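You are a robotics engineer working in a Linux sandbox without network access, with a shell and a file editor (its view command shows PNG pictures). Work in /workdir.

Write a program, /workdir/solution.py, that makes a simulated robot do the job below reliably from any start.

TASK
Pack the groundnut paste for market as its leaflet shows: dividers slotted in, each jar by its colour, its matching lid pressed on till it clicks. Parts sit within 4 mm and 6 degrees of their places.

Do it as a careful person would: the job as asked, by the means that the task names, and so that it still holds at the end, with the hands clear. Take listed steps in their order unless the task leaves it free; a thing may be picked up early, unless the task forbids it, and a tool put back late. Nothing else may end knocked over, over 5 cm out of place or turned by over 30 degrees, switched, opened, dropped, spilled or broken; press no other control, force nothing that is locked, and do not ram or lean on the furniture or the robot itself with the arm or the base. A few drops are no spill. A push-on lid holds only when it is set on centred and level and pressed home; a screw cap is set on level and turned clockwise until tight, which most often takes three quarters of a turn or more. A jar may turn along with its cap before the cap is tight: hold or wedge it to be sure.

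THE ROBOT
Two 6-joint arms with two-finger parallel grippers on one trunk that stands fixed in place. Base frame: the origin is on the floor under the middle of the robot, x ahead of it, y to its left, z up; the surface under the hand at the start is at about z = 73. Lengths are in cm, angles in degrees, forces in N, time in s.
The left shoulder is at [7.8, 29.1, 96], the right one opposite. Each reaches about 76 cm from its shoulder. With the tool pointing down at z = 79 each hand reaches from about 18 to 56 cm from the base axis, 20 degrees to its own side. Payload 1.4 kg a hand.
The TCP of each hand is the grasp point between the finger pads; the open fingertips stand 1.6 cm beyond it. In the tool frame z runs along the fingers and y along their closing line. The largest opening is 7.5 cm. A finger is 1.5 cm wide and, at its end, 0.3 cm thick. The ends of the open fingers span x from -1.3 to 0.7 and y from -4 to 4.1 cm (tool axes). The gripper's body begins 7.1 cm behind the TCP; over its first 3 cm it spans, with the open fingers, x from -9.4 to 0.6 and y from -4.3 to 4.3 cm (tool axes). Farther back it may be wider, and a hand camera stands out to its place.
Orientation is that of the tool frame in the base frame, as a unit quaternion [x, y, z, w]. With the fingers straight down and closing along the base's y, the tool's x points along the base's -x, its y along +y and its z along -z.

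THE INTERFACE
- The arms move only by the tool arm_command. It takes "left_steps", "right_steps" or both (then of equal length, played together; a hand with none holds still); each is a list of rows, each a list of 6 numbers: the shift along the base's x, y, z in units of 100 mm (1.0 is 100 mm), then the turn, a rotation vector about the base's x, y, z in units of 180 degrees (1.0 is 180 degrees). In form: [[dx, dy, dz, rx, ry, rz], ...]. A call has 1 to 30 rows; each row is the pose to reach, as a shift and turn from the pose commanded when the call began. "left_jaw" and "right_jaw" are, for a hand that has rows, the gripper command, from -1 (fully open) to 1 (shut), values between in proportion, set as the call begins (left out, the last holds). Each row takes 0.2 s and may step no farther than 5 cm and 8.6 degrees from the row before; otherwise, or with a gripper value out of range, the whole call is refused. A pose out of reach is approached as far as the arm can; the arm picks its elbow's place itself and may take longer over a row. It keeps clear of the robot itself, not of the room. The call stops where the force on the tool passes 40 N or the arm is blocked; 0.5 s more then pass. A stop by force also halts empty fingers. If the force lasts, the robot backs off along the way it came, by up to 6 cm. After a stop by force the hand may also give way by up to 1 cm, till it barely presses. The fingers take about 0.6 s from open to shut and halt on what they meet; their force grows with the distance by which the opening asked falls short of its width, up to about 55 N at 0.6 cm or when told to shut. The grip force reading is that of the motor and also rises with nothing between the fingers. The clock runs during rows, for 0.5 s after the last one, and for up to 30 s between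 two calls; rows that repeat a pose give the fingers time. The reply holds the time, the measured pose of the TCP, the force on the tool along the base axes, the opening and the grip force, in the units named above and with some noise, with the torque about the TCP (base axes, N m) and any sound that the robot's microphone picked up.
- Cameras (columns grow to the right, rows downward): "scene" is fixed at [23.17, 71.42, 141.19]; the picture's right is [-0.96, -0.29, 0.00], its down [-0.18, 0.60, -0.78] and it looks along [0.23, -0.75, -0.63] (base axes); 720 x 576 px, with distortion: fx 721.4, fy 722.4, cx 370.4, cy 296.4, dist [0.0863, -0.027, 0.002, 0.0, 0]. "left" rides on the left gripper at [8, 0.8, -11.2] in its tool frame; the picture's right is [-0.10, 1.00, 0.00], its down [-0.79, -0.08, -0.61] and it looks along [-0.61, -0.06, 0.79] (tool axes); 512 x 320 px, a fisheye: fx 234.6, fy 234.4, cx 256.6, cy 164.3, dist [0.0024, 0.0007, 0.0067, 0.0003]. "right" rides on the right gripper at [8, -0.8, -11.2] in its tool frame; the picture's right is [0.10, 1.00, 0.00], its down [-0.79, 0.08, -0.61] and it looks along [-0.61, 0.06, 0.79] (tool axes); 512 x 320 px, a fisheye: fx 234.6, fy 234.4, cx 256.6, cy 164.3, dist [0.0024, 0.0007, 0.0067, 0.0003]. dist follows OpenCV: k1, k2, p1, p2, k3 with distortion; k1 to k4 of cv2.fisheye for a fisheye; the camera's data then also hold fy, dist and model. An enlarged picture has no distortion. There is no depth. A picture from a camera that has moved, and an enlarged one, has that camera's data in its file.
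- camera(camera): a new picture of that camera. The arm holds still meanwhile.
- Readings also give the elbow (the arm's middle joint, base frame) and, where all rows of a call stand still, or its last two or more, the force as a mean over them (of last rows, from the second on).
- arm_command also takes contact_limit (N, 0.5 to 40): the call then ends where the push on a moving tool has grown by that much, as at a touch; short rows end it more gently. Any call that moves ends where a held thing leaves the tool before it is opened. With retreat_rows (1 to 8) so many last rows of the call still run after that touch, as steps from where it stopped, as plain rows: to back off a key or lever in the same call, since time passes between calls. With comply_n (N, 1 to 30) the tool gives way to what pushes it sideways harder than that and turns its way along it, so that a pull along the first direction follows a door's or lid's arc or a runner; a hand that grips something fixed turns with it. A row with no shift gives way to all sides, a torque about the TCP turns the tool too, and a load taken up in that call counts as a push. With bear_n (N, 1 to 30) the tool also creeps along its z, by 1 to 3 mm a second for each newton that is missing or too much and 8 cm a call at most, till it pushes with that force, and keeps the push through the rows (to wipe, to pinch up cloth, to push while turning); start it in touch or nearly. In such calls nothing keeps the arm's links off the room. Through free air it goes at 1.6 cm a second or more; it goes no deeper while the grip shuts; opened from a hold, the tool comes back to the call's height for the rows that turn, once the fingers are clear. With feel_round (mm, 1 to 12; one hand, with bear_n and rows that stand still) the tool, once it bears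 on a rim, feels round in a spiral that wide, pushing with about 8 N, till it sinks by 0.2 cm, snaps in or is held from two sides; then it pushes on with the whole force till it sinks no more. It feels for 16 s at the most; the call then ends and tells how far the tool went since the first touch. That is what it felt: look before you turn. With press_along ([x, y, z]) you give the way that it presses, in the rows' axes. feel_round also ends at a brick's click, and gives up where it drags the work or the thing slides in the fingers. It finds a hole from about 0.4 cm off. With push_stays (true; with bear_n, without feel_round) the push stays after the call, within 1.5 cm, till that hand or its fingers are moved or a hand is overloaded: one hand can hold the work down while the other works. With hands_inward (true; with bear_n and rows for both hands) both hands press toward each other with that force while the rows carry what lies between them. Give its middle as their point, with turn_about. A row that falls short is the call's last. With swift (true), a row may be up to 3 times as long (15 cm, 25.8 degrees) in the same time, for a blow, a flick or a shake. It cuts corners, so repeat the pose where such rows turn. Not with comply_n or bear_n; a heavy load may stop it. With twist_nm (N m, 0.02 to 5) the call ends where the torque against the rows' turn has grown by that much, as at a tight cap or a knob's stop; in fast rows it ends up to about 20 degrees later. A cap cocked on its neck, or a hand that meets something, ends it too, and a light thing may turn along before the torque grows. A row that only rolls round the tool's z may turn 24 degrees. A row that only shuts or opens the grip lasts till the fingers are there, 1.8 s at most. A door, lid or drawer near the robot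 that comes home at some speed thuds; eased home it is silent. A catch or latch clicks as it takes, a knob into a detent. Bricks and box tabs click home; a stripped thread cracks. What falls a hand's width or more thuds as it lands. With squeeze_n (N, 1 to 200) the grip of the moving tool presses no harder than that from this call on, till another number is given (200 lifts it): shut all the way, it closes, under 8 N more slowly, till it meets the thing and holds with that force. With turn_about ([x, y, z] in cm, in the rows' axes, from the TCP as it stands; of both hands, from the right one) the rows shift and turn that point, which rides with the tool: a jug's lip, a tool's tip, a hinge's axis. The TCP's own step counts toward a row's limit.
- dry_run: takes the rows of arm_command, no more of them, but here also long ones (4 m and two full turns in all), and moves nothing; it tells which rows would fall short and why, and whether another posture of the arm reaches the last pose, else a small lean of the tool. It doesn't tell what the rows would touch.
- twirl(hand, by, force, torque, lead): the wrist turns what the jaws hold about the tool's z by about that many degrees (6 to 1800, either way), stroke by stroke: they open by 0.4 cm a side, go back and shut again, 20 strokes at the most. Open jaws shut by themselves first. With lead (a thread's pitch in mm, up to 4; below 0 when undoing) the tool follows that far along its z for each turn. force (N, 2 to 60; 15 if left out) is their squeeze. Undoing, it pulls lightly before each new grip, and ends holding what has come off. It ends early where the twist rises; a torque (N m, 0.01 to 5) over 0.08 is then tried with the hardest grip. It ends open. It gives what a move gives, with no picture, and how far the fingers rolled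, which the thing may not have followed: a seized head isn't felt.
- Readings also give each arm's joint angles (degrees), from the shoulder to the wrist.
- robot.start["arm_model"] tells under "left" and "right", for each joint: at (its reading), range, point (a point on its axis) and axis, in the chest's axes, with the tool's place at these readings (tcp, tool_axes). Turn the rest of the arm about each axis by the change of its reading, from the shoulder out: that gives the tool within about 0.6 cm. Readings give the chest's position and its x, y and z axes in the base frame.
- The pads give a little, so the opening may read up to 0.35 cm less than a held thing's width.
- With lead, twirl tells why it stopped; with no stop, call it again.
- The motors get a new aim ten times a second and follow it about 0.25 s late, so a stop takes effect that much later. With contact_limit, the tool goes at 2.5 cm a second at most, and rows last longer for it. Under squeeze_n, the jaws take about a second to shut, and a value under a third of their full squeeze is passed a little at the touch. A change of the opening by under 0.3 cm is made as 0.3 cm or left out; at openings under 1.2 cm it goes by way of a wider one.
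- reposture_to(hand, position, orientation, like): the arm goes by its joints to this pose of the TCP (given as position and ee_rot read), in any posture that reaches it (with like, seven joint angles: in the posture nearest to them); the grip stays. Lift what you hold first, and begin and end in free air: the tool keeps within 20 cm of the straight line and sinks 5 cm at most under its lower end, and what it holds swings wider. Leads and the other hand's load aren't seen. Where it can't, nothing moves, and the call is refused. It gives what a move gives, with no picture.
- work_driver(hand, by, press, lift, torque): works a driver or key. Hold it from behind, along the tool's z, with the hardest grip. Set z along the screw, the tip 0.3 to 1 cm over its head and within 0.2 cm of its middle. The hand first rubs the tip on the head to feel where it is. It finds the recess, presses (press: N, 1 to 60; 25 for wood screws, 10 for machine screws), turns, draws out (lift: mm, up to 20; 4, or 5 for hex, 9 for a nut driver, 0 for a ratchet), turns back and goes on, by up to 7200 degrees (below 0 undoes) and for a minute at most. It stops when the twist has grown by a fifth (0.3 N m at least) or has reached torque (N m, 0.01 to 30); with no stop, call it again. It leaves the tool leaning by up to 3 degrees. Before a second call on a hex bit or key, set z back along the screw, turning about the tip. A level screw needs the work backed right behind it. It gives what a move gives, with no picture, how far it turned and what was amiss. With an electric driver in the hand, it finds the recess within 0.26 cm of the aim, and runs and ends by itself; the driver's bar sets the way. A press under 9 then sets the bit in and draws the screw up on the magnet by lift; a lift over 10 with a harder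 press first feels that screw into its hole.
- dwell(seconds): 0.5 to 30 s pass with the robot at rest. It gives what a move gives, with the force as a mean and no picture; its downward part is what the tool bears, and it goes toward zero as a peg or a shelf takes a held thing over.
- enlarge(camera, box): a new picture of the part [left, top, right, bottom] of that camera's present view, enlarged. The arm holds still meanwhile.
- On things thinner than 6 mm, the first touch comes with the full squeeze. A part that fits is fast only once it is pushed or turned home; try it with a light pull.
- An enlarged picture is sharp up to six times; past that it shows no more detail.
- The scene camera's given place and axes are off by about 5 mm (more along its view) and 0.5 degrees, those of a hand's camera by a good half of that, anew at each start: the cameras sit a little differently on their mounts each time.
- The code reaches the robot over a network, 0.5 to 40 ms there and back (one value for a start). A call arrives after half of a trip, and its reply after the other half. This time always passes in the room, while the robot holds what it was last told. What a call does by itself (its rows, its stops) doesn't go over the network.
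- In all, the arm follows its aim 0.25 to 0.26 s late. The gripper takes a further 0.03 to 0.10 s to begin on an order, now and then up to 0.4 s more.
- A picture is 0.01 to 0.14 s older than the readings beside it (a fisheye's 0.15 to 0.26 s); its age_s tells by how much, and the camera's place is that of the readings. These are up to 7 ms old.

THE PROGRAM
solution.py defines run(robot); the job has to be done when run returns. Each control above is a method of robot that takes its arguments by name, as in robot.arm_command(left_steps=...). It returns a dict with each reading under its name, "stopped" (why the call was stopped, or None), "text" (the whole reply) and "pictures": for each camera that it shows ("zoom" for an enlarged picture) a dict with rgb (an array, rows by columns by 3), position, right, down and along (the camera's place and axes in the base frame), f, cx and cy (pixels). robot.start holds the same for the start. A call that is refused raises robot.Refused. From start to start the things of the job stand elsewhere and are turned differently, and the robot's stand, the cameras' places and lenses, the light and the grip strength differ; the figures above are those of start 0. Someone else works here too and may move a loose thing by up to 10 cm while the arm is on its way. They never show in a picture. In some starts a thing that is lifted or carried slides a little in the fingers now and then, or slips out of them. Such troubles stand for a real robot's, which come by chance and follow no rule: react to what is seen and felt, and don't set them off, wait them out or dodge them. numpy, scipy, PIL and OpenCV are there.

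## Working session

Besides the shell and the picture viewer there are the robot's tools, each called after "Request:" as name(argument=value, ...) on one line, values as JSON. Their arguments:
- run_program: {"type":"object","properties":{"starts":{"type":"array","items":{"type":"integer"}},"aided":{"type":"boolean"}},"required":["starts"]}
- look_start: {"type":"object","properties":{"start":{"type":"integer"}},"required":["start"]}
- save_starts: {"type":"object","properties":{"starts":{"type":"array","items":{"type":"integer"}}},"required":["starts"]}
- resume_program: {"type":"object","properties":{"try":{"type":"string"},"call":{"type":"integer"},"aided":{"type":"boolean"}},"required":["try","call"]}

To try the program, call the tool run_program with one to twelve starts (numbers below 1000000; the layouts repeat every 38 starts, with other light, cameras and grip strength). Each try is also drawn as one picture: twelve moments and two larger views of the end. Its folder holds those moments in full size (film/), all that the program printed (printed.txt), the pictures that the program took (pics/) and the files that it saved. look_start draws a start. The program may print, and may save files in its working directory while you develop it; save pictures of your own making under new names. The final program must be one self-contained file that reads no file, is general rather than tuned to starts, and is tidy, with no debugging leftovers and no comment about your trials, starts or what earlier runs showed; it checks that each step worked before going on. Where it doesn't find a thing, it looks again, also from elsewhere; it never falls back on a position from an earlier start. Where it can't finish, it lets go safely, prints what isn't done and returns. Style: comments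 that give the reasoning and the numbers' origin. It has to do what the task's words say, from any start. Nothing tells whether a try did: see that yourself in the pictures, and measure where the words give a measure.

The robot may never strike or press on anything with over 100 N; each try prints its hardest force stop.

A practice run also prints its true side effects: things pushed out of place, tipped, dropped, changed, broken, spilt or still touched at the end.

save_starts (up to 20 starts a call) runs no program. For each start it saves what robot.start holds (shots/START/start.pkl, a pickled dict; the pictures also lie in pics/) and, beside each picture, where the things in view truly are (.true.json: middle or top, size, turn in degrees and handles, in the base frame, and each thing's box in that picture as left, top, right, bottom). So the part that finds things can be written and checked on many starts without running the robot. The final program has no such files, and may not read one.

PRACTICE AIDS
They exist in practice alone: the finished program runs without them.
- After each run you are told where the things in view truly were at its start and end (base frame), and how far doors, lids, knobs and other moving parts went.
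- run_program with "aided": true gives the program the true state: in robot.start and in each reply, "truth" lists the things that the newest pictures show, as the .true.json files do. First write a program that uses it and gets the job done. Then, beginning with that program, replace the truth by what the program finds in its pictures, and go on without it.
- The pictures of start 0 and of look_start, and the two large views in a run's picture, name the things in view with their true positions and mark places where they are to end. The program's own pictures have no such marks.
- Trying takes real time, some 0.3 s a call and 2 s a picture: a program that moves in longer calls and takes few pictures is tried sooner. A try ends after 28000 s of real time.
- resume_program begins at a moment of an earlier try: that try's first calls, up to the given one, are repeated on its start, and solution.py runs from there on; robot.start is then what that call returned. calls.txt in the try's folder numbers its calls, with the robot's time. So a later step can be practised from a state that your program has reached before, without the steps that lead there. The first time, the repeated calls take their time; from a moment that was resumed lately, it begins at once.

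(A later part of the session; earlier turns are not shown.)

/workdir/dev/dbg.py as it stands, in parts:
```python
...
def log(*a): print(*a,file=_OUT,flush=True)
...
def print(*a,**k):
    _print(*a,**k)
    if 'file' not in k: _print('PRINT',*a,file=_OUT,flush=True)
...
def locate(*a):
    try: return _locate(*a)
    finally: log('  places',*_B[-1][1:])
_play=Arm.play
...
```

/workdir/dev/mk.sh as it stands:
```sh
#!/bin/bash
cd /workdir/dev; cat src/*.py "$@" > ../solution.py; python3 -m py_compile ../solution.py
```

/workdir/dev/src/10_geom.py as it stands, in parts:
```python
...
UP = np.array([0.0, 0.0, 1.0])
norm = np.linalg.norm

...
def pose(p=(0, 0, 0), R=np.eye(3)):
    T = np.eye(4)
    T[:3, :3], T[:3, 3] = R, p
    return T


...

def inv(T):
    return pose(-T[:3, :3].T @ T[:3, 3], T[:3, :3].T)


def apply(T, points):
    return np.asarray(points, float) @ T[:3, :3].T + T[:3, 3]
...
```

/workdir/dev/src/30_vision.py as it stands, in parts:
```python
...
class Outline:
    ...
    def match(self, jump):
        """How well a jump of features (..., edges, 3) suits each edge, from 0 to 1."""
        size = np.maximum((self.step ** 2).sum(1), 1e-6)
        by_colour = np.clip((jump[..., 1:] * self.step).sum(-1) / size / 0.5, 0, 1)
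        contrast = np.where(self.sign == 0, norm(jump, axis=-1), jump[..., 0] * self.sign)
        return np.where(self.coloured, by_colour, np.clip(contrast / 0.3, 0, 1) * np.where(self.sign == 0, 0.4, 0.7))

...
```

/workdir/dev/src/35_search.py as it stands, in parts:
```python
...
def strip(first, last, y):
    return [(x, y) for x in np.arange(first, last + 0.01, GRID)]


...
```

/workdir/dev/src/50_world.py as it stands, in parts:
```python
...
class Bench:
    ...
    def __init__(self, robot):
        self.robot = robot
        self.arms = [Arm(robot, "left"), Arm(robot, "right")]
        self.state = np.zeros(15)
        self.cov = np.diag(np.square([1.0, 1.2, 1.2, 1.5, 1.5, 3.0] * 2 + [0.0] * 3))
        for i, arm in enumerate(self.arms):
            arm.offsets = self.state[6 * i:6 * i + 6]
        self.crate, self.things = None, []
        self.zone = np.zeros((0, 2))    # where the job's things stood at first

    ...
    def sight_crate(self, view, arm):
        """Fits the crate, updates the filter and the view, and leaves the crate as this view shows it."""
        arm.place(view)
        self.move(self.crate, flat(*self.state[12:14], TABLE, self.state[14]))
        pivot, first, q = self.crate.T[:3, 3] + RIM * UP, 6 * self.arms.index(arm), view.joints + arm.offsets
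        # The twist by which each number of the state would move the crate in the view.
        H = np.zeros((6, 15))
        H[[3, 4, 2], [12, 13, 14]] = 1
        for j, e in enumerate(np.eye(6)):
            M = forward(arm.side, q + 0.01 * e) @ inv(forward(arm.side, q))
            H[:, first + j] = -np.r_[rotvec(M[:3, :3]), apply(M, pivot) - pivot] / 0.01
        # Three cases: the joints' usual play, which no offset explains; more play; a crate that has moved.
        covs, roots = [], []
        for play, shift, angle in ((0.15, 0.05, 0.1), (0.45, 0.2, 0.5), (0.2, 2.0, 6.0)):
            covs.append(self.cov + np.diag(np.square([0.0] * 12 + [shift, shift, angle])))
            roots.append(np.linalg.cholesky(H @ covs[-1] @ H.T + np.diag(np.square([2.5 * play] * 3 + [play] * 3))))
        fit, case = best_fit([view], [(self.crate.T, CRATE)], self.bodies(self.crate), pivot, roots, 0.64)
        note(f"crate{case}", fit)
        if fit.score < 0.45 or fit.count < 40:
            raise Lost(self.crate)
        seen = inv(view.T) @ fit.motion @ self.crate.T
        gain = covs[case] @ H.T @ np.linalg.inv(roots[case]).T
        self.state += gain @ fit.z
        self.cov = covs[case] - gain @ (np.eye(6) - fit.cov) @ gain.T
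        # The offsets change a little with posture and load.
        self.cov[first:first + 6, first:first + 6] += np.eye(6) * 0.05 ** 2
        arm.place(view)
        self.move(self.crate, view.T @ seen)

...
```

Request:
run_program(starts=[0,3,5,21], aided=true)

```text
start 0: the program ran to its end; ended at 272 s after 139 calls; force stops 0; side effects: pc short1 is still touched; picture: runs/023_start0/film.png
truly, at the start (base frame, cm): market crate middle [51.3, 2.2, 75.3], turned -89.0 degrees; long divider middle [37.0, 2.7, 75.6], turned -72.0 degrees; short divider middle [29.0, 0.0, 75.6], turned -72.0 degrees; short divider middle [33.0, 1.4, 75.6], turned -72.0 degrees; smooth paste jar middle [61.7, 19.0, 76.1], turned -107.0 degrees; smooth paste jar middle [51.1, 30.3, 76.1], turned 172.0 degrees; smooth paste jar middle [37.3, 16.7, 76.1], turned -86.0 degrees; crunchy paste jar middle [63.3, 27.7, 76.1], turned 46.0 degrees; crunchy paste jar middle [51.9, 17.4, 76.1], turned -91.0 degrees; crunchy paste jar middle [39.0, 26.3, 76.1], turned -55.0 degrees; jar lid middle [61.2, -25.3, 73.8], turned 93.0 degrees; jar lid middle [53.5, -14.3, 73.8], turned -56.0 degrees; jar lid middle [38.3, -29.6, 73.8], turned -174.0 degrees; jar lid middle [63.3, -14.6, 73.8], turned 36.0 degrees; jar lid middle [46.6, -25.4, 73.8], turned 96.0 degrees; jar lid middle [36.2, -14.7, 73.8], turned -122.0 degrees
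truly, at the end (base frame, cm): market crate middle [49.6, 3.4, 75.3], turned -89.0 degrees; long divider middle [49.6, 3.4, 75.6], turned -89.0 degrees; short divider middle [49.7, 0.0, 75.6], turned 1.0 degrees; short divider middle [28.5, 38.4, 99.0], turned 0.0 degrees; smooth paste jar middle [61.7, 19.0, 76.1], turned -107.0 degrees; smooth paste jar middle [51.1, 30.3, 76.1], turned 172.0 degrees; smooth paste jar middle [37.3, 16.7, 76.1], turned -86.0 degrees; crunchy paste jar middle [63.3, 27.7, 76.1], turned 46.0 degrees; crunchy paste jar middle [51.9, 17.4, 76.1], turned -91.0 degrees; crunchy paste jar middle [39.0, 26.3, 76.1], turned -55.0 degrees; jar lid middle [61.2, -25.3, 73.8], turned 93.0 degrees; jar lid middle [53.5, -14.3, 73.8], turned -56.0 degrees; jar lid middle [38.3, -29.6, 73.8], turned -174.0 degrees; jar lid middle [63.3, -14.6, 73.8], turned 36.0 degrees; jar lid middle [46.6, -25.4, 73.8], turned 96.0 degrees; jar lid middle [36.2, -14.7, 73.8], turned -122.0 degrees
Not finished: row 17 steps farther than a row can; nothing moved.

start 3: the program ran to its end; ended at 266 s after 145 calls; force stops 0; side effects: pc short0 is still touched; picture: runs/023_start3/film.png
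truly, at the start (base frame, cm): market crate middle [48.6, 1.6, 75.3], turned -93.0 degrees; long divider middle [31.2, 0.1, 75.6], turned -58.0 degrees; short divider middle [24.1, -4.2, 75.6], turned -58.0 degrees; short divider middle [27.7, -2.0, 75.6], turned -58.0 degrees; smooth paste jar middle [62.5, 20.9, 76.1], turned 156.0 degrees; smooth paste jar middle [44.5, 26.9, 76.1], turned -85.0 degrees; smooth paste jar middle [30.3, 20.0, 76.1], turned -36.0 degrees; crunchy paste jar middle [53.5, 26.9, 76.1], turned -110.0 degrees; crunchy paste jar middle [48.4, 18.4, 76.1], turned 114.0 degrees; crunchy paste jar middle [36.6, 28.5, 76.1], turned -174.0 degrees; jar lid middle [55.2, -29.3, 73.8], turned 49.0 degrees; jar lid middle [44.3, -14.3, 73.8], turned 5.0 degrees; jar lid middle [32.5, -27.5, 73.8], turned -172.0 degrees; jar lid middle [53.1, -16.4, 73.8], turned 11.0 degrees; jar lid middle [45.0, -26.7, 73.8], turned -15.0 degrees; jar lid middle [31.6, -15.8, 73.8], turned 16.0 degrees
truly, at the end (base frame, cm): market crate middle [47.7, 2.3, 75.3], turned -92.0 degrees; long divider middle [47.8, 2.2, 75.6], turned -92.0 degrees; short divider middle [29.9, 37.3, 98.4], turned 0.0 degrees; short divider middle [47.9, 5.5, 75.6], turned -2.0 degrees; smooth paste jar middle [62.5, 20.9, 76.1], turned 156.0 degrees; smooth paste jar middle [44.5, 26.9, 76.1], turned -85.0 degrees; smooth paste jar middle [30.3, 20.0, 76.1], turned -36.0 degrees; crunchy paste jar middle [53.5, 26.9, 76.1], turned -110.0 degrees; crunchy paste jar middle [48.4, 18.4, 76.1], turned 114.0 degrees; crunchy paste jar middle [36.6, 28.5, 76.1], turned -174.0 degrees; jar lid middle [55.2, -29.3, 73.8], turned 49.0 degrees; jar lid middle [44.3, -14.3, 73.8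], turned 5.0 degrees; jar lid middle [32.5, -27.5, 73.8], turned -172.0 degrees; jar lid middle [53.1, -16.4, 73.8], turned 11.0 degrees; jar lid middle [45.0, -26.7, 73.8], turned -15.0 degrees; jar lid middle [31.6, -15.8, 73.8], turned 16.0 degrees
Not finished: row 1 steps farther than a row can; nothing moved.

start 5: the program ran to its end; ended at 371 s after 193 calls; force stops 0; side effects: pc short1 is still touched; picture: runs/023_start5/film.png
truly, at the start (base frame, cm): market crate middle [51.5, 11.5, 75.3], turned -90.0 degrees; long divider middle [39.1, 12.9, 75.6], turned -102.0 degrees; short divider middle [30.9, 14.7, 75.6], turned -102.0 degrees; short divider middle [35.0, 13.8, 75.6], turned -102.0 degrees; smooth paste jar middle [64.4, 24.3, 76.1], turned -116.0 degrees; smooth paste jar middle [49.5, 36.9, 76.1], turned -85.0 degrees; smooth paste jar middle [38.6, 27.5, 76.1], turned -88.0 degrees; crunchy paste jar middle [58.6, 34.0, 76.1], turned -145.0 degrees; crunchy paste jar middle [47.4, 28.5, 76.1], turned -72.0 degrees; crunchy paste jar middle [37.5, 35.5, 76.1], turned -109.0 degrees; jar lid middle [62.8, -13.7, 73.8], turned -1.0 degrees; jar lid middle [51.5, -8.3, 73.8], turned -63.0 degrees; jar lid middle [36.0, -16.7, 73.8], turned -104.0 degrees; jar lid middle [62.9, -5.5, 73.8], turned -85.0 degrees; jar lid middle [49.3, -19.4, 73.8], turned 155.0 degrees; jar lid middle [34.8, -5.3, 73.8], turned 40.0 degrees
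truly, at the end (base frame, cm): market crate middle [47.8, 17.2, 75.3], turned -75.0 degrees; long divider middle [47.9, 17.2, 75.6], turned -75.0 degrees; short divider middle [48.8, 14.0, 75.6], turned 15.0 degrees; short divider middle [29.9, 35.3, 97.2], turned 1.0 degrees; smooth paste jar middle [64.4, 24.3, 76.1], turned -116.0 degrees; smooth paste jar middle [49.5, 36.9, 76.1], turned -85.0 degrees; smooth paste jar middle [37.6, 28.5, 76.1], turned -98.0 degrees; crunchy paste jar middle [58.6, 34.0, 76.1], turned -145.0 degrees; crunchy paste jar middle [45.7, 33.0, 76.1], turned -79.0 degrees; crunchy paste jar middle [37.5, 35.5, 76.1], turned -109.0 degrees; jar lid middle [62.8, -13.7, 73.8], turned -1.0 degrees; jar lid middle [51.5, -8.3, 73.8], turned -63.0 degrees; jar lid middle [36.0, -16.7, 73.8], turned -104.0 degrees; jar lid middle [62.9, -5.5, 73.8], turned -85.0 degrees; jar lid middle [49.3, -19.4, 73.8], turned 155.0 degrees; jar lid middle [34.8, -5.3, 73.8], turned 40.0 degrees
Trouble: the crate is not where it was.
Not finished: the crate is not where it was.

start 21: the program ran to its end; ended at 277 s after 133 calls; force stops 0; side effects: pc short1 is still touched; picture: runs/023_start21/film.png
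truly, at the start (base frame, cm): market crate middle [45.0, 6.1, 75.3], turned -95.0 degrees; long divider middle [33.0, 4.8, 75.6], turned -91.0 degrees; short divider middle [24.6, 5.0, 75.6], turned -91.0 degrees; short divider middle [28.8, 4.9, 75.6], turned -91.0 degrees; smooth paste jar middle [53.7, 22.2, 76.1], turned -169.0 degrees; smooth paste jar middle [44.5, 31.9, 76.1], turned -85.0 degrees; smooth paste jar middle [34.4, 25.7, 76.1], turned -89.0 degrees; crunchy paste jar middle [61.9, 32.2, 76.1], turned -93.0 degrees; crunchy paste jar middle [44.0, 22.3, 76.1], turned -93.0 degrees; crunchy paste jar middle [32.8, 35.2, 76.1], turned 122.0 degrees; jar lid middle [61.0, -23.2, 73.8], turned -16.0 degrees; jar lid middle [44.4, -10.4, 73.8], turned 14.0 degrees; jar lid middle [33.7, -25.1, 73.8], turned 170.0 degrees; jar lid middle [52.3, -9.9, 73.8], turned 2.0 degrees; jar lid middle [47.7, -21.1, 73.8], turned -108.0 degrees; jar lid middle [35.8, -12.8, 73.8], turned -10.0 degrees
truly, at the end (base frame, cm): market crate middle [42.3, 11.5, 75.3], turned -79.0 degrees; long divider middle [42.3, 11.5, 75.6], turned -79.0 degrees; short divider middle [24.9, 5.0, 75.6], turned -92.0 degrees; short divider middle [27.6, 39.6, 99.4], turned 3.0 degrees; smooth paste jar middle [53.7, 22.2, 76.1], turned -169.0 degrees; smooth paste jar middle [44.7, 32.5, 76.1], turned -86.0 degrees; smooth paste jar middle [33.2, 28.1, 76.1], turned -94.0 degrees; crunchy paste jar middle [61.9, 32.2, 76.1], turned -93.0 degrees; crunchy paste jar middle [39.4, 30.8, 76.1], turned -101.0 degrees; crunchy paste jar middle [32.8, 35.2, 76.1], turned 122.0 degrees; jar lid middle [61.0, -23.2, 73.8], turned -16.0 degrees; jar lid middle [44.4, -10.4, 73.8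], turned 14.0 degrees; jar lid middle [33.7, -25.1, 73.8], turned 170.0 degrees; jar lid middle [52.3, -9.9, 73.8], turned 2.0 degrees; jar lid middle [47.7, -21.1, 73.8], turned -108.0 degrees; jar lid middle [35.8, -12.8, 73.8], turned -10.0 degrees
Not finished: row 1 steps farther than a row can; nothing moved.
```

```bash
cd /workdir/runs; grep -v "^    \[" 023_start0/log.txt | cut -c1-200; echo; grep -v "^    \[\|places" 023_start21/log.txt | cut -c1-200
```

```text
calibrated right [ 0.01 -0.21  0.29  0.12 -0.55 -0.44] [ 51.26   2.27 -88.82] mount [ 0.14 -0.02  0.09]
calibrated left [ 0.55 -0.18  0.03 -0.39 -1.04  2.29] [ 51.47   1.89 -89.73] mount [ 0.11 -0.19  0.84]
  places leaflet [(np.float32(1.56), 4, array([70.45, -5.75])), (np.float32(0.91), 2, array([70.22,  4.89]))]
  places rack [(np.float32(5.6), 6, array([32.88,  1.11]))]
  places red jar [(np.float64(4.84), 6, array([38.91, 26.05])), (np.float64(3.22), 6, array([51.24, 16.8 ])), (np.float64(1.08), 3, array([63.37, 27.72]))]
  places yellow jar [(np.float64(4.88), 6, array([36.39, 16.76])), (np.float32(4.53), 5, array([51.15, 29.78])), (np.float64(1.51), 4, array([60.79, 18.35])), (np.float64(0.01), 1, array([ 52.51, -13.
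  places red lid [(np.float32(6.0), 6, array([ 35.88, -14.67])), (np.float32(5.64), 6, array([ 46.41, -25.81])), (np.float32(3.84), 4, array([ 62.69, -14.9 ]))]
  places yellow lid [(np.float32(5.97), 6, array([ 38.16, -30.05])), (np.float64(3.29), 5, array([ 52.98, -13.49])), (np.float64(2.92), 4, array([ 59.85, -24.93]))]
map crate(51,2) leaflet(70,-6) rack(33,1) long divider(37,2) short divider(33,1) short divider(29,-0) red jar(39,26) red jar(51,17) red jar(63,28) yellow jar(36,17) yellow jar(51,30) yellow jar(61,18)
PLAN long divider [36.88  2.39] [0. 0.] left 26 0.0 -72 1.6 call 45
  take miss [ 0.1  -0.07 -0.04]
  grip 0.51
     misfit [ 0.18 -0.02  8.9   0.18  0.18  9.11] 1.6
     misfit [0.01 0.04 4.59 0.01 0.08 4.67] 0.5
     misfit [ 0.1  -0.09  2.53  0.09  0.03  2.22] 1.6
     misfit [ 0.19 -0.03 -0.32  0.18 -0.   -0.13] 1.1
  DONE long divider [ 0.19 -0.11 -0.29  0.19 -0.02 -0.08] 162.1
PLAN short divider [29.26 -0.48] [3.3 0. ] left 19 -2.6 -72 1.1 call 77
  take miss [-0.05 -0.05 -0.1 ]
  grip 0.51
     misfit [-0.29 -1.    9.09 -0.3  -1.44  9.31] 1.1
     misfit [-0.    0.11  4.46 -0.    0.15  4.42] 1.0
     misfit [ 0.13 -0.03  2.57  0.13  0.08  2.31] 1.4
     misfit [ 0.11  0.01 -0.06  0.11  0.04 -0.17] 1.0
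  DONE short divider [ 0.08  0.05  0.02  0.05  0.01 -0.09] 217.4
PLAN short divider [33.38  0.58] [-3.3  0. ] left 12 -2.6 -72 1.0 call 109
  take miss [-0.3   0.29 -0.24]
  take miss [-0.11  0.06 -0.02]
  grip 0.53
     misfit [-0.03 -0.65  8.97 -0.08 -0.92  9.16] 2.9
     misfit [0.39 0.04 4.54 0.13 0.06 4.62] 6.3
PRINT Not finished: row 17 steps farther than a row can; nothing moved.
JUDGE 2  l0/-1 s1/-1
END calls 139 clock 272.1 real 271 cpu 51

calibrated right [-0.06 -0.08  1.11  1.64  0.05  0.58] [ 43.94   6.33 -93.97] mount [-0.19 -0.12 -0.06]
calibrated left [-2.81 -0.58 -0.3  -5.11  1.65  0.65] [ 46.28   4.28 -97.95] mount [ 0.13 -0.25  0.12]
map crate(46,4) leaflet(61,6) rack(29,4) long divider(34,4) short divider(29,4) short divider(25,5) red jar(35,34) red jar(42,22) red jar(60,32) yellow jar(47,30) yellow jar(36,25) yellow jar(55,20) r
PLAN long divider [33.52  3.86] [0. 0.] right 19 0.0 85 1.0 call 49
  take miss [-0.09  0.07 -0.02]
  grip 0.52
     misfit [-0.18  0.31  9.17 -0.18  0.21  9.15] 0.5
     misfit [-0.06  0.08  4.26 -0.06  0.19  4.3 ] 0.5
     misfit [0.34 0.3  2.95 0.33 0.19 3.53] 1.7
     misfit [ 0.08 -0.08  4.05  0.08 -0.06  4.19] 0.7
     misfit [-0.09 -0.07  2.68 -0.09 -0.09  3.1 ] 1.6
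     misfit [-0.22 -0.01 -0.08 -0.22 -0.05 -0.4 ] 1.4
  DONE long divider [-0.15 -0.02 -0.04 -0.16 -0.09 -0.37] 184.2
PLAN short divider [29.66  4.2 ] [-3.3  0. ] left 12 -2.6 -94 1.2 call 89
  take miss [-0.16 -0.01 -0.03]
  grip 0.53
     misfit [-0.36 -0.41  8.6  -0.36 -0.68  8.84] 1.1
     misfit [0.04 0.19 4.56 0.04 0.22 4.54] 0.8
     misfit [-0.74  0.54  3.8  -0.75  0.81  3.42] 2.4
     misfit [0.05 0.05 4.54 0.01 0.08 4.52] 3.3
     misfit [-3.34 10.43  4.69 -3.95 13.64  4.31] 42.3
     misfit [ 0.22  0.41  4.31 -1.    0.55  4.09] 19.2
PRINT Not finished: row 1 steps farther than a row can; nothing moved.
JUDGE 1  l0/-1
END calls 133 clock 276.7 real 279 cpu 53
```

```bash
cd /workdir/runs; grep -v "places" 023_start21/log.txt | cut -c1-150 | sed -n '1,22p;48,100p'; tail -8 023_start21/calls.txt | cut -c1-200
```

```text
    [1] spot crate score 0.64 n 646 z 1.3 [ 0.54 -0.98 -2.55 -0.37  0.76  1.  ]
    [2] spot crate score 0.64 n 644 z 3.5 [ 0.47 -0.96  1.45 -0.21  5.04  1.01]
    [3] spot crate score 0.77 n 517 z 2.9 [ 0.36 -0.98  1.3  -0.45  4.03  1.19]
    [4] spot crate score 0.77 n 517 z 1.4 [ 0.48 -0.96 -2.65 -0.7   0.11  1.16]
    [5] fingers score 0.60 n 194 z 1.6 [ 0.25 -0.29 -0.19 -0.12  0.2  -0.03]
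    [6] crate0 score 0.84 n 684 z 1.4 [ 1.77 -1.84  0.23 -0.17  0.35  0.66]
    [7] crate0 score 0.88 n 619 z 1.6 [ 0.47 -0.08 -0.14 -0.07  0.24  0.25]
    [8] crate0 score 0.83 n 573 z 1.4 [ 0.16 -0.06  0.21  0.19 -0.13 -0.12]
calibrated right [-0.06 -0.08  1.11  1.64  0.05  0.58] [ 43.94   6.33 -93.97] mount [-0.19 -0.12 -0.06]
    [9] fingers score 0.58 n 183 z 1.6 [ 0.04 -0.36  0.03 -0.11 -0.14 -0.25]
    [10] crate0 score 0.88 n 654 z 5.9 [ 1.88  6.19 -2.13  0.2   1.23 -1.32]
    [11] crate0 score 0.79 n 610 z 2.4 [ 0.    0.89 -0.22  0.04 -0.48  0.17]
    [12] crate0 score 0.87 n 643 z 1.7 [-0.07  0.46 -0.05  0.02 -0.    0.27]
calibrated left [-2.81 -0.58 -0.3  -5.11  1.65  0.65] [ 46.28   4.28 -97.95] mount [ 0.13 -0.25  0.12]
map crate(46,4) leaflet(61,6) rack(29,4) long divider(34,4) short divider(29,4) short divider(25,5) red jar(35,34) red jar(42,22) red jar(60,32) yello
PLAN long divider [33.52  3.86] [0. 0.] right 19 0.0 85 1.0 call 49
    [13] rack score 0.82 n 437 z 0.6 [0.15 0.05 0.23 0.33 0.   0.12]
    [14] long divider score 0.83 n 123 z 0.9 [ 0.12 -0.18 -0.37  0.11 -0.1  -0.05]
    [15] long divider score 0.72 n 127 z 0.7 [ 0.17 -0.1   0.03 -0.08  0.06 -0.02]
  take miss [-0.09  0.07 -0.02]
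  grip 0.52
    [16] held long divider score 0.63 n 55 z 1.0 [-0.07  0.01 -0.11 -0.04  0.03 -0.04]
  take miss [-0.16 -0.01 -0.03]
  grip 0.53
    [34] held short divider score 0.71 n 31 z 0.4 [-0.04  0.   -0.    0.02  0.04 -0.06]
    [35] crate0 score 0.90 n 621 z 2.0 [-0.04  0.44  0.31  0.32 -0.07  0.17]
    [36] held short divider score 0.45 n 20 z 0.2 [-0.   -0.03 -0.01 -0.    0.02  0.  ]
     misfit [-0.36 -0.41  8.6  -0.36 -0.68  8.84] 1.1
    [37] crate0 score 0.90 n 595 z 1.7 [-0.07  0.43 -0.07  0.05 -0.23  0.12]
    [38] held short divider score 0.57 n 24 z 0.1 [-0.   -0.02  0.01 -0.01  0.01  0.02]
     misfit [0.04 0.19 4.56 0.04 0.22 4.54] 0.8
    [39] crate0 score 0.88 n 523 z 1.1 [-0.01  0.31 -0.2  -0.   -0.17  0.05]
    [40] held short divider score 0.68 n 24 z 0.1 [-0.03 -0.26 -0.    0.   -0.    0.  ]
     misfit [-0.74  0.54  3.8  -0.75  0.81  3.42] 2.4
    [41] crate0 score 0.89 n 572 z 1.0 [-0.1   0.32 -0.04  0.01 -0.06  0.09]
    [42] held short divider score 0.59 n 26 z 0.1 [-0.   -0.02  0.01 -0.01  0.    0.02]
     misfit [0.05 0.05 4.54 0.01 0.08 4.52] 3.3
    [43] crate2 score 0.90 n 82 z 4.5 [-0.06  0.89 15.25 -2.64  6.35  0.15]
    [44] held short divider score 0.86 n 28 z 0.7 [ 0.23 -0.65 -0.65 -0.02  0.03  0.02]
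     misfit [-3.34 10.43  4.69 -3.95 13.64  4.31] 42.3
    [45] crate0 score 0.55 n 89 z 2.7 [-0.24 -0.27  0.48  0.43 -0.09  0.36]
    [46] held short divider score 0.63 n 25 z 0.3 [ 0.   -0.02  0.01 -0.06 -0.01  0.  ]
     misfit [ 0.22  0.41  4.31 -1.    0.55  4.09] 19.2
PRINT Not finished: row 1 steps farther than a row can; nothing moved.
JUDGE 1  l0/-1
END calls 133 clock 276.7 real 279 cpu 53
125 262.3 s arm_command
126 262.3 s enlarge
127 267.6 s arm_command
128 271.4 s arm_command
129 272.1 s arm_command
130 272.8 s arm_command
131 272.8 s camera
132 276.7 s arm_command
```

```bash
cd /workdir/dev; python3 - <<'EOF'
p='src/10_geom.py';s=open(p).read()
s=s.replace('''def inv(T):
    return pose(-T[:3, :3].T @ T[:3, 3], T[:3, :3].T)


''','').replace("norm = np.linalg.norm","inv, norm = np.linalg.inv, np.linalg.norm")
open(p,'w').write(s)
p='src/50_world.py';s=open(p).read()
s=s.replace("[1.0, 1.2, 1.2, 1.5, 1.5, 3.0]","[1.0, 1.5, 1.5, 3.0, 2.0, 3.5]")
open(p,'w').write(s)
EOF
sed -i 's/np.linalg.inv(/inv(/g' src/[2-9]*.py; sed -i "s/    finally: log('  places',\*_B\[-1\]\[1:\])/    finally: log('  places',_B[-1][1],' '.join(f'{w:.1f}x{n}({p[0]:.0f},{p[1]:.0f})' for w,n,p in _B[-1][2][:5]))/" dbg.py; ./mk.sh dbg.py
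cat > sm.py <<'EOF'
import sys,glob,re
# compact summary of a batch
for d in sorted(glob.glob(f'/workdir/runs/{sys.argv[1]}_*'),key=lambda d:int(d.split('start')[1])):
    L=open(d+'/log.txt').read().split('\n');o=[];n=0;F=''
    for l in L:
        if l.startswith('PLAN'):
            m=re.match(r'PLAN (.*?) \[.*\] \[.*\] (\w+) (\d+)',l);o.append(' '+''.join(w[0] for w in m[1].split())+':'+m[2][0].upper()+m[3]);n=0;F=''
        elif 'misfit' in l: n+=1
        elif l.startswith('  press'): F=l.split()[1]
        elif 'DONE' in l: o.append(f'/{n}'+(f'F{F}' if F else ''))
        elif 'RELAY' in l: o.append('>relay')
        elif l.startswith(('TROUBLE','JUDGE','END')) or 'Not fin' in l or 'FAILED' in l or ('STOP' in l and 'snap' not in l): o.append('\n    '+l.strip()[:230]+'\n   ')
    print(d.split('/')[-1],re.sub(r'\n\s*\n','\n',''.join(o)).rstrip())
EOF
```

```text
(no output)
```

Request:
run_program(starts=[0,3,5,21], aided=true)

```text
start 0: the program ran to its end; ended at 739 s after 394 calls; force stops 0; side effects: none; picture: runs/024_start0/film.png
truly, at the start (base frame, cm): market crate middle [51.3, 2.2, 75.3], turned -89.0 degrees; long divider middle [37.0, 2.7, 75.6], turned -72.0 degrees; short divider middle [29.0, 0.0, 75.6], turned -72.0 degrees; short divider middle [33.0, 1.4, 75.6], turned -72.0 degrees; smooth paste jar middle [61.7, 19.0, 76.1], turned -107.0 degrees; smooth paste jar middle [51.1, 30.3, 76.1], turned 172.0 degrees; smooth paste jar middle [37.3, 16.7, 76.1], turned -86.0 degrees; crunchy paste jar middle [63.3, 27.7, 76.1], turned 46.0 degrees; crunchy paste jar middle [51.9, 17.4, 76.1], turned -91.0 degrees; crunchy paste jar middle [39.0, 26.3, 76.1], turned -55.0 degrees; jar lid middle [61.2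, -25.3, 73.8], turned 93.0 degrees; jar lid middle [53.5, -14.3, 73.8], turned -56.0 degrees; jar lid middle [38.3, -29.6, 73.8], turned -174.0 degrees; jar lid middle [63.3, -14.6, 73.8], turned 36.0 degrees; jar lid middle [46.6, -25.4, 73.8], turned 96.0 degrees; jar lid middle [36.2, -14.7, 73.8], turned -122.0 degrees
truly, at the end (base frame, cm): market crate middle [49.5, 3.4, 75.3], turned -90.0 degrees; long divider middle [49.5, 3.5, 75.6], turned -90.0 degrees; short divider middle [49.5, 0.2, 75.6], turned 0.0 degrees; short divider middle [49.5, 6.8, 75.6], turned 0.0 degrees; smooth paste jar middle [46.4, -3.2, 76.9], turned -134.0 degrees; smooth paste jar middle [46.2, 3.5, 76.9], turned 138.0 degrees; smooth paste jar middle [46.2, 10.1, 76.9], turned -110.0 degrees; crunchy paste jar middle [53.1, 3.3, 76.9], turned -2.0 degrees; crunchy paste jar middle [52.9, 9.9, 76.9], turned -89.0 degrees; crunchy paste jar middle [53.0, -3.3, 76.9], turned -104.0 degrees; jar lid middle [61.2, -25.3, 73.8], turned 93.0 degrees; jar lid middle [53.5, -14.3, 73.8], turned -56.0 degrees; jar lid middle [38.3, -29.6, 73.8], turned -174.0 degrees; jar lid middle [63.3, -14.6, 73.8], turned 36.0 degrees; jar lid middle [46.6, -25.4, 73.8], turned 96.0 degrees; jar lid middle [36.2, -14.7, 73.8], turned -122.0 degrees
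Trouble: the yellow jar is not where it was.
Trouble: the red lid needs another hold.
Trouble: a red lid is out of reach.
Trouble: a red lid is out of reach.
Trouble: a red lid is out of reach.
Trouble: a red lid is out of reach.
Trouble: a red lid is out of reach.
Not finished: a red lid could not be packed.

start 3: the program ran to its end; ended at 711 s after 368 calls; force stops 0; side effects: pc short0 is still touched; picture: runs/024_start3/film.png
truly, at the start (base frame, cm): market crate middle [48.6, 1.6, 75.3], turned -93.0 degrees; long divider middle [31.2, 0.1, 75.6], turned -58.0 degrees; short divider middle [24.1, -4.2, 75.6], turned -58.0 degrees; short divider middle [27.7, -2.0, 75.6], turned -58.0 degrees; smooth paste jar middle [62.5, 20.9, 76.1], turned 156.0 degrees; smooth paste jar middle [44.5, 26.9, 76.1], turned -85.0 degrees; smooth paste jar middle [30.3, 20.0, 76.1], turned -36.0 degrees; crunchy paste jar middle [53.5, 26.9, 76.1], turned -110.0 degrees; crunchy paste jar middle [48.4, 18.4, 76.1], turned 114.0 degrees; crunchy paste jar middle [36.6, 28.5, 76.1], turned -174.0 degrees; jar lid middle [55.2, -29.3, 73.8], turned 49.0 degrees; jar lid middle [44.3, -14.3, 73.8], turned 5.0 degrees; jar lid middle [32.5, -27.5, 73.8], turned -172.0 degrees; jar lid middle [53.1, -16.4, 73.8], turned 11.0 degrees; jar lid middle [45.0, -26.7, 73.8], turned -15.0 degrees; jar lid middle [31.6, -15.8, 73.8], turned 16.0 degrees
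truly, at the end (base frame, cm): market crate middle [46.8, -3.8, 75.3], turned -100.0 degrees; long divider middle [46.8, -3.9, 75.6], turned -100.0 degrees; short divider middle [28.6, 37.1, 97.7], turned 0.0 degrees; short divider middle [47.3, -0.6, 75.6], turned -10.0 degrees; smooth paste jar middle [62.5, 20.9, 76.1], turned 156.0 degrees; smooth paste jar middle [44.5, 26.9, 76.1], turned -85.0 degrees; smooth paste jar middle [30.3, 20.0, 76.1], turned -36.0 degrees; crunchy paste jar middle [53.5, 26.9, 76.1], turned -110.0 degrees; crunchy paste jar middle [48.4, 18.4, 76.1], turned 114.0 degrees; crunchy paste jar middle [36.6, 28.5, 76.1], turned -174.0 degrees; jar lid middle [55.2, -29.3, 73.8], turned 49.0 degrees; jar lid middle [45.1, -17.2, 73.8], turned -23.0 degrees; jar lid middle [32.5, -27.5, 73.8], turned -172.0 degrees; jar lid middle [54.2, -17.5, 73.8], turned 8.0 degrees; jar lid middle [45.0, -26.7, 73.8], turned -15.0 degrees; jar lid middle [31.6, -15.8, 73.8], turned 16.0 degrees
Trouble: the short divider sticks 1.7 cm over the floor.
Trouble: the short divider sticks 1.9 cm over the floor.
Trouble: the short divider sticks 1.9 cm over the floor.
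Trouble: the short divider sticks 2.0 cm over the floor.
Trouble: the short divider sticks 2.4 cm over the floor.
Trouble: the short divider sticks 2.6 cm over the floor.
Not finished: a short divider could not be packed.

start 5: the program ran to its end; ended at 362 s after 172 calls; force stops 0; side effects: pc long is still touched; picture: runs/024_start5/film.png
truly, at the start (base frame, cm): market crate middle [51.5, 11.5, 75.3], turned -90.0 degrees; long divider middle [39.1, 12.9, 75.6], turned -102.0 degrees; short divider middle [30.9, 14.7, 75.6], turned -102.0 degrees; short divider middle [35.0, 13.8, 75.6], turned -102.0 degrees; smooth paste jar middle [64.4, 24.3, 76.1], turned -116.0 degrees; smooth paste jar middle [49.5, 36.9, 76.1], turned -85.0 degrees; smooth paste jar middle [38.6, 27.5, 76.1], turned -88.0 degrees; crunchy paste jar middle [58.6, 34.0, 76.1], turned -145.0 degrees; crunchy paste jar middle [47.4, 28.5, 76.1], turned -72.0 degrees; crunchy paste jar middle [37.5, 35.5, 76.1], turned -109.0 degrees; jar lid middle [62.8, -13.7, 73.8], turned -1.0 degrees; jar lid middle [51.5, -8.3, 73.8], turned -63.0 degrees; jar lid middle [36.0, -16.7, 73.8], turned -104.0 degrees; jar lid middle [62.9, -5.5, 73.8], turned -85.0 degrees; jar lid middle [49.3, -19.4, 73.8], turned 155.0 degrees; jar lid middle [34.8, -5.3, 73.8], turned 40.0 degrees
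truly, at the end (base frame, cm): market crate middle [51.1, 10.6, 75.3], turned -91.0 degrees; long divider middle [25.8, 38.5, 99.0], turned -1.0 degrees; short divider middle [31.0, 14.6, 75.6], turned -102.0 degrees; short divider middle [35.1, 13.7, 75.6], turned -102.0 degrees; smooth paste jar middle [64.4, 24.3, 76.1], turned -116.0 degrees; smooth paste jar middle [49.5, 36.9, 76.1], turned -85.0 degrees; smooth paste jar middle [38.6, 27.5, 76.1], turned -88.0 degrees; crunchy paste jar middle [58.6, 34.0, 76.1], turned -145.0 degrees; crunchy paste jar middle [47.4, 28.5, 76.1], turned -72.0 degrees; crunchy paste jar middle [37.5, 35.5, 76.1], turned -109.0 degrees; jar lid middle [62.8, -13.7, 73.8], turned -1.0 degrees; jar lid middle [51.5, -8.3, 73.8], turned -63.0 degrees; jar lid middle [36.0, -16.7, 73.8], turned -104.0 degrees; jar lid middle [62.9, -5.5, 73.8], turned -85.0 degrees; jar lid middle [49.3, -19.4, 73.8], turned 155.0 degrees; jar lid middle [34.8, -5.3, 73.8], turned 40.0 degrees
Trouble: the long divider sticks 0.8 cm over the floor.
Trouble: the long divider sticks 0.3 cm over the floor.
Trouble: the long divider sticks 0.4 cm over the floor.
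Not finished: row 1 steps farther than a row can; nothing moved.

start 21: the program ran to its end; ended at 753 s after 399 calls; force stops 0; side effects: pc lid crunchy2 is still touched; picture: runs/024_start21/film.png
truly, at the start (base frame, cm): market crate middle [45.0, 6.1, 75.3], turned -95.0 degrees; long divider middle [33.0, 4.8, 75.6], turned -91.0 degrees; short divider middle [24.6, 5.0, 75.6], turned -91.0 degrees; short divider middle [28.8, 4.9, 75.6], turned -91.0 degrees; smooth paste jar middle [53.7, 22.2, 76.1], turned -169.0 degrees; smooth paste jar middle [44.5, 31.9, 76.1], turned -85.0 degrees; smooth paste jar middle [34.4, 25.7, 76.1], turned -89.0 degrees; crunchy paste jar middle [61.9, 32.2, 76.1], turned -93.0 degrees; crunchy paste jar middle [44.0, 22.3, 76.1], turned -93.0 degrees; crunchy paste jar middle [32.8, 35.2, 76.1], turned 122.0 degrees; jar lid middle [61.0, -23.2, 73.8], turned -16.0 degrees; jar lid middle [44.4, -10.4, 73.8], turned 14.0 degrees; jar lid middle [33.7, -25.1, 73.8], turned 170.0 degrees; jar lid middle [52.3, -9.9, 73.8], turned 2.0 degrees; jar lid middle [47.7, -21.1, 73.8], turned -108.0 degrees; jar lid middle [35.8, -12.8, 73.8], turned -10.0 degrees
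truly, at the end (base frame, cm): market crate middle [43.4, 5.8, 75.3], turned -94.0 degrees; long divider middle [43.4, 5.8, 75.6], turned -94.0 degrees; short divider middle [43.2, 2.5, 75.6], turned 176.0 degrees; short divider middle [43.6, 9.1, 75.6], turned -4.0 degrees; smooth paste jar middle [40.1, 6.1, 76.9], turned 170.0 degrees; smooth paste jar middle [40.7, 12.8, 76.9], turned -113.0 degrees; smooth paste jar middle [39.8, -0.7, 76.9], turned -119.0 degrees; crunchy paste jar middle [47.0, 5.5, 76.9], turned -144.0 degrees; crunchy paste jar middle [46.3, -0.9, 76.9], turned -126.0 degrees; crunchy paste jar middle [47.4, 11.9, 76.9], turned 74.0 degrees; jar lid middle [61.0, -23.2, 73.8], turned -16.0 degrees; jar lid middle [44.4, -10.4, 73.8], turned 14.0 degrees; jar lid middle [33.7, -25.1, 73.8], turned 170.0 degrees; jar lid middle [52.3, -9.9, 73.8], turned 2.0 degrees; jar lid middle [47.7, -21.1, 73.8], turned -108.0 degrees; jar lid middle [24.2, 39.2, 100.2], turned 47.0 degrees
Trouble: the red lid needs another hold.
Trouble: the red jar is not where it was.
Trouble: the red jar is not where it was.
Trouble: the red jar is not where it was.
Trouble: the red jar is not where it was.
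Trouble: the red jar is not where it was.
Not finished: a red lid could not be packed.
```

```bash
cd /workdir/dev; python3 sm.py 024
```

```text
024_start0  ld:L26/6 sd:L19/4 sd:L12/4 rj:L26/5 rj:L32/5 rj:L19/5 yj:L26
    TROUBLE the yellow jar is not where it was [('pack', 1653), ('advance', 1612), ('take', 1376), ('sight', 980)] call 268
    yj:L19/5 yj:L19/5 yj:L19/5 rl:R26
    TROUBLE the red lid needs another hold [('pack', 1653), ('advance', 1612), ('take', 1372)] call 387
    TROUBLE a red lid is out of reach [('pack', 1653), ('advance', 1611), ('choose', 1589)] call 389
    TROUBLE a red lid is out of reach [('pack', 1653), ('advance', 1611), ('choose', 1589)] call 389
    TROUBLE a red lid is out of reach [('pack', 1653), ('advance', 1611), ('choose', 1589)] call 389
    TROUBLE a red lid is out of reach [('pack', 1653), ('advance', 1611), ('choose', 1589)] call 389
    TROUBLE a red lid is out of reach [('pack', 1653), ('advance', 1611), ('choose', 1589)] call 389
    PRINT Not finished: a red lid could not be packed.
    JUDGE 9  l1/-1 s1/-1 s1/-1 j2/-1 j1/-1 j1/-1 j3/-1 j1/-1 j2/-1
    END calls 394 clock 739.2 real 662 cpu 105
024_start3  ld:L12/4 sd:L12/4 sd:L12
    TROUBLE the short divider sticks 1.7 cm over the floor [('pack', 1653), ('advance', 1620), ('slot_in', 1522)] call 181
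   >relay sd:L19
    TROUBLE the short divider sticks 1.9 cm over the floor [('pack', 1653), ('advance', 1620), ('slot_in', 1522)] call 247
    TROUBLE the short divider sticks 1.9 cm over the floor [('pack', 1653), ('advance', 1620), ('slot_in', 1522)] call 276
    TROUBLE the short divider sticks 2.0 cm over the floor [('pack', 1653), ('advance', 1620), ('slot_in', 1522)] call 306
    TROUBLE the short divider sticks 2.4 cm over the floor [('pack', 1653), ('advance', 1620), ('slot_in', 1522)] call 335
    TROUBLE the short divider sticks 2.6 cm over the floor [('pack', 1653), ('advance', 1620), ('slot_in', 1522)] call 363
    PRINT Not finished: a short divider could not be packed.
    JUDGE 2  l1/-1 s1/-1
    END calls 368 clock 711.3 real 778 cpu 93
024_start5  ld:L12
    TROUBLE the long divider sticks 0.8 cm over the floor [('pack', 1653), ('advance', 1620), ('slot_in', 1522)] call 94
    TROUBLE the long divider sticks 0.3 cm over the floor [('pack', 1653), ('advance', 1620), ('slot_in', 1522)] call 122
    TROUBLE the long divider sticks 0.4 cm over the floor [('pack', 1653), ('advance', 1620), ('slot_in', 1522)] call 159
    PRINT Not finished: row 1 steps farther than a row can; nothing moved.
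    JUDGE 0
    END calls 172 clock 362.4 real 460 cpu 67
024_start21  ld:R19/4 sd:L12/4 sd:R12/4 rj:L12/5 rj:L32/5 rj:L19/5 yj:L12/5 yj:L12/5 yj:L19/5 rl:L12
    TROUBLE the red lid needs another hold [('pack', 1653), ('advance', 1612), ('take', 1372)] call 353
    rl:L19
    TROUBLE the red jar is not where it was [('cap', 1546), ('arrive', 1472), ('look', 1467), ('sight', 980)] call 378
    TROUBLE the red jar is not where it was [('cap', 1546), ('arrive', 1472), ('look', 1467), ('sight', 980)] call 382
    TROUBLE the red jar is not where it was [('cap', 1546), ('arrive', 1472), ('look', 1467), ('sight', 980)] call 386
    TROUBLE the red jar is not where it was [('cap', 1546), ('arrive', 1472), ('look', 1467), ('sight', 980)] call 390
    TROUBLE the red jar is not where it was [('cap', 1546), ('arrive', 1472), ('look', 1467), ('sight', 980)] call 394
    PRINT Not finished: a red lid could not be packed.
    JUDGE 9  l0/-1 s0/-1 s0/-1 j1/-1 j2/-1 j2/-1 j3/-1 j1/-1 j4/-1
    END calls 399 clock 752.6 real 687 cpu 103
```

```bash
cd /workdir/runs; awk '/PLAN short/{n++} n==2' 024_start3/log.txt | grep -v "crate0\|held" | head -32 | cut -c1-150; echo; awk '/PLAN long/{n++} n==1' 024_start5/log.txt | cut -c1-150 | head -48; grep -B4 -m1 "TROUBLE the red jar" 024_start21/log.txt;  grep -B6 -m1 "TROUBLE the yellow jar" 024_start0/log.txt
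```

```text
PLAN short divider [23.99 -4.45] [3.3 0. ] left 12 -2.6 -57 0.9 call 112
    [44] rack score 0.75 n 312 z 0.8 [-0.23  0.15 -0.75 -0.04 -0.28  0.05]
    [45] red lid score 0.88 n 62 z 1.0 [-0.14 -0.02  0.   -0.17 -0.4   0.25]
    [46] short divider score 0.95 n 85 z 0.6 [-0.01  0.08  0.02 -0.    0.12  0.09]
    [47] short divider score 0.89 n 84 z 0.7 [ 0.04  0.07 -0.01 -0.11  0.04  0.04]
  take miss [ 0.21 -0.27 -0.28]
  grip 0.49
     misfit [ 0.18 -0.73  7.91  0.17 -0.86  8.12] 1.4
     misfit [-0.26  0.11  3.13 -0.26  0.14  3.09] 0.3
     misfit [ 0.33 -0.33  3.75  0.33 -0.16  3.56] 0.8
     misfit [ 0.56 -0.49  4.26  0.56 -0.03  4.27] 0.2
     misfit [ 0.11 -0.32  3.76  0.1  -0.28  3.41] 1.5
     misfit [ 0.58 -0.41  4.44  0.57  0.04  4.47] 0.2
     misfit [-0.05 -0.24  3.78 -0.06 -0.14  3.27] 2.2
     misfit [ 0.57 -0.26  4.46  0.56  0.02  4.53] 0.4
     misfit [-0.12 -0.09  3.73 -0.13 -0.08  3.31] 1.8
     misfit [ 0.07 -0.21  4.25  0.07 -0.02  4.22] 0.2
     misfit [-0.07  0.03  3.03 -0.07 -0.03  2.64] 1.7
     misfit [ 0.12  0.48  1.27  0.1  -0.12  1.83] 2.4
     misfit [ 0.09  0.39  1.3   0.07 -0.    1.74] 2.1
     misfit [ 0.    0.07  1.3  -0.    0.11  1.67] 1.6
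     misfit [0.08 0.34 1.34 0.07 0.08 1.69] 1.6
     misfit [0.08 0.16 1.36 0.07 0.14 1.65] 1.4
     misfit [-0.02  0.09  1.31 -0.02 -0.    1.66] 1.7
PRINT Trouble: the short divider sticks 1.7 cm over the floor.
TROUBLE the short divider sticks 1.7 cm over the floor [('pack', 1653), ('advance', 1620), ('slot_in', 1522)] call 181
  RELAY [30.8 12. ]

PLAN long divider [37.52 13.18] [0. 0.] left 12 0.0 -101 1.4 call 44
    [13] rack score 0.80 n 433 z 0.6 [-0.14  0.17 -0.07  0.25  0.11 -0.05]
    [14] long divider score 0.78 n 138 z 0.6 [-0.05 -0.15  0.13  0.    0.1   0.07]
    [15] long divider score 0.67 n 115 z 0.7 [-0.05 -0.05  0.08  0.03  0.1   0.06]
  take miss [-0.21  0.11 -0.02]
  grip 0.54
    [16] held long divider score 0.67 n 62 z 0.7 [ 0.07 -0.01  0.08 -0.03 -0.03  0.07]
    [17] crate0 score 0.72 n 504 z 1.3 [-0.16  0.09  0.1   0.2   0.16 -0.06]
    [18] held long divider score 0.43 n 52 z 0.1 [-0.02 -0.   -0.01 -0.   -0.   -0.02]
     misfit [ 0.65  0.24  8.98  0.65 -0.15  9.3 ] 1.5
    [19] crate0 score 0.75 n 516 z 1.1 [-0.11  0.19 -0.09  0.13 -0.06  0.09]
    [20] held long divider score 0.49 n 58 z 0.7 [-2.88 -0.07  0.03 -0.    0.05  0.36]
     misfit [-0.01  0.15  4.38 -0.04  0.27  5.39] 2.9
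    [21] crate0 score 0.77 n 514 z 1.1 [ 0.12  0.11 -0.26  0.   -0.22 -0.04]
    [22] held long divider score 0.49 n 57 z 0.5 [-0.52 -0.01 -0.03  0.02 -0.02 -0.  ]
     misfit [0.21 0.51 3.85 0.19 0.65 4.67] 2.4
    [23] crate0 score 0.77 n 529 z 0.5 [-0.13  0.1   0.08  0.03 -0.    0.04]
    [24] held long divider score 0.49 n 57 z 0.3 [ 0.02  0.    0.04 -0.01 -0.   -0.03]
     misfit [0.11 0.31 4.8  0.11 0.26 4.8 ] 0.6
    [25] crate0 score 0.76 n 457 z 0.8 [-0.05 -0.01 -0.11 -0.14  0.1   0.07]
    [26] held long divider score 0.56 n 59 z 1.0 [-0.17 -0.    0.06  0.   -0.04 -0.01]
     misfit [ 0.02 -0.12  2.22  0.02 -0.02  2.26] 1.3
    [27] crate0 score 0.75 n 400 z 1.2 [ 0.09 -0.25 -0.24 -0.18 -0.11 -0.09]
    [28] held long divider score 0.68 n 56 z 0.8 [-1.75 -0.03 -0.    0.03 -0.02 -0.01]
     misfit [ 0.2  -0.07 -0.25  0.17  0.1   0.9 ] 3.5
    [29] crate0 score 0.76 n 399 z 1.7 [ 0.07 -0.32 -0.26  0.19 -0.29 -0.09]
    [30] held long divider score 0.69 n 61 z 0.4 [-1.64 -0.03  0.04 -0.    0.   -0.  ]
     misfit [ 0.19 -0.04 -0.21  0.16  0.12  0.87] 3.1
    [31] crate0 score 0.74 n 378 z 0.9 [ 0.01 -0.22 -0.33 -0.07 -0.09 -0.06]
    [32] held long divider score 0.69 n 64 z 0.4 [-1.73 -0.02  0.02  0.    0.   -0.  ]
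     misfit [ 0.19 -0.02 -0.18  0.16  0.13  0.87] 3.0
    [33] crate0 score 0.75 n 392 z 1.1 [-0.02 -0.23 -0.23 -0.07 -0.22 -0.05]
    [34] held long divider score 0.75 n 68 z 0.4 [-1.82 -0.02  0.01  0.01 -0.   -0.  ]
     misfit [ 0.2  -0.01 -0.17  0.17  0.13  0.88] 3.0
    [35] crate0 score 0.77 n 431 z 1.4 [-0.04 -0.22 -0.24  0.29 -0.1  -0.05]
    [36] held long divider score 0.74 n 69 z 0.3 [-1.31 -0.01  0.01 -0.    0.01 -0.  ]
     misfit [ 0.18 -0.   -0.13  0.15  0.12  0.83] 2.8
    [37] crate0 score 0.78 n 437 z 1.4 [-0.09 -0.25 -0.2   0.25 -0.19  0.  ]
    [38] held long divider score 0.78 n 74 z 0.3 [-1.28  0.    0.02 -0.    0.   -0.  ]
     misfit [ 0.18  0.01 -0.09  0.16  0.13  0.79] 2.5
PRINT Trouble: the long divider sticks 0.8 cm over the floor.
TROUBLE the long divider sticks 0.8 cm over the floor [('pack', 1653), ('advance', 1620), ('slot_in', 1522)] call 94
    [39] crate0 score 0.73 n 543 z 0.7 [ 0.09 -0.11 -0.52 -0.11 -0.06  0.09]
    [40] held long divider score 0.47 n 62 z 0.7 [ 1.62 -0.02  0.03 -0.03 -0.04 -0.31]
     misfit [-0.11  0.37  8.26 -0.11  0.42  7.99] 0.9
    [41] crate0 score 0.79 n 549 z 0.9 [-0.05 -0.    0.13  0.04  0.11  0.12]
    [42] held long divider score 0.49 n 61 z 0.6 [ 0.01 -0.   -0.03  0.    0.09  0.09]
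     misfit [-0.04  0.02  4.42 -0.04 -0.09  4.36] 0.4
    [173] crate0 score 0.72 n 131 z 1.2 [-0.03  0.32 -0.08 -0.13  0.31 -0.14]
    [174] held red lid score 0.71 n 42 z 0.3 [-0.04 -0.09 -0.    0.   -0.01 -0.02]
    [175] red jar score 0.35 n 66 z 1.0 [ 0.    0.    0.   -0.28 -0.4  -0.01]
PRINT Trouble: the red jar is not where it was.
TROUBLE the red jar is not where it was [('cap', 1546), ('arrive', 1472), ('look', 1467), ('sight', 980)] call 378
    [118] red jar score 0.47 n 103 z 0.5 [ 0.12  0.15  0.   -0.01 -0.05 -0.04]
  DONE red jar [0.19 0.1  0.   0.19 0.1  0.  ] 494.0
PLAN yellow jar [62.49 18.61] [-6.6 -3.3] left 26 0.0 -11 1.2 call 262
    [119] yellow jar score 0.53 n 140 z 0.3 [ 0.01 -0.1   0.   -0.02  0.09  0.08]
    [120] yellow jar score 0.04 n 3 z 0.4 [ 0.01 -0.01  0.   -0.05 -0.09 -0.03]
PRINT Trouble: the yellow jar is not where it was.
TROUBLE the yellow jar is not where it was [('pack', 1653), ('advance', 1612), ('take', 1376), ('sight', 980)] call 268
```

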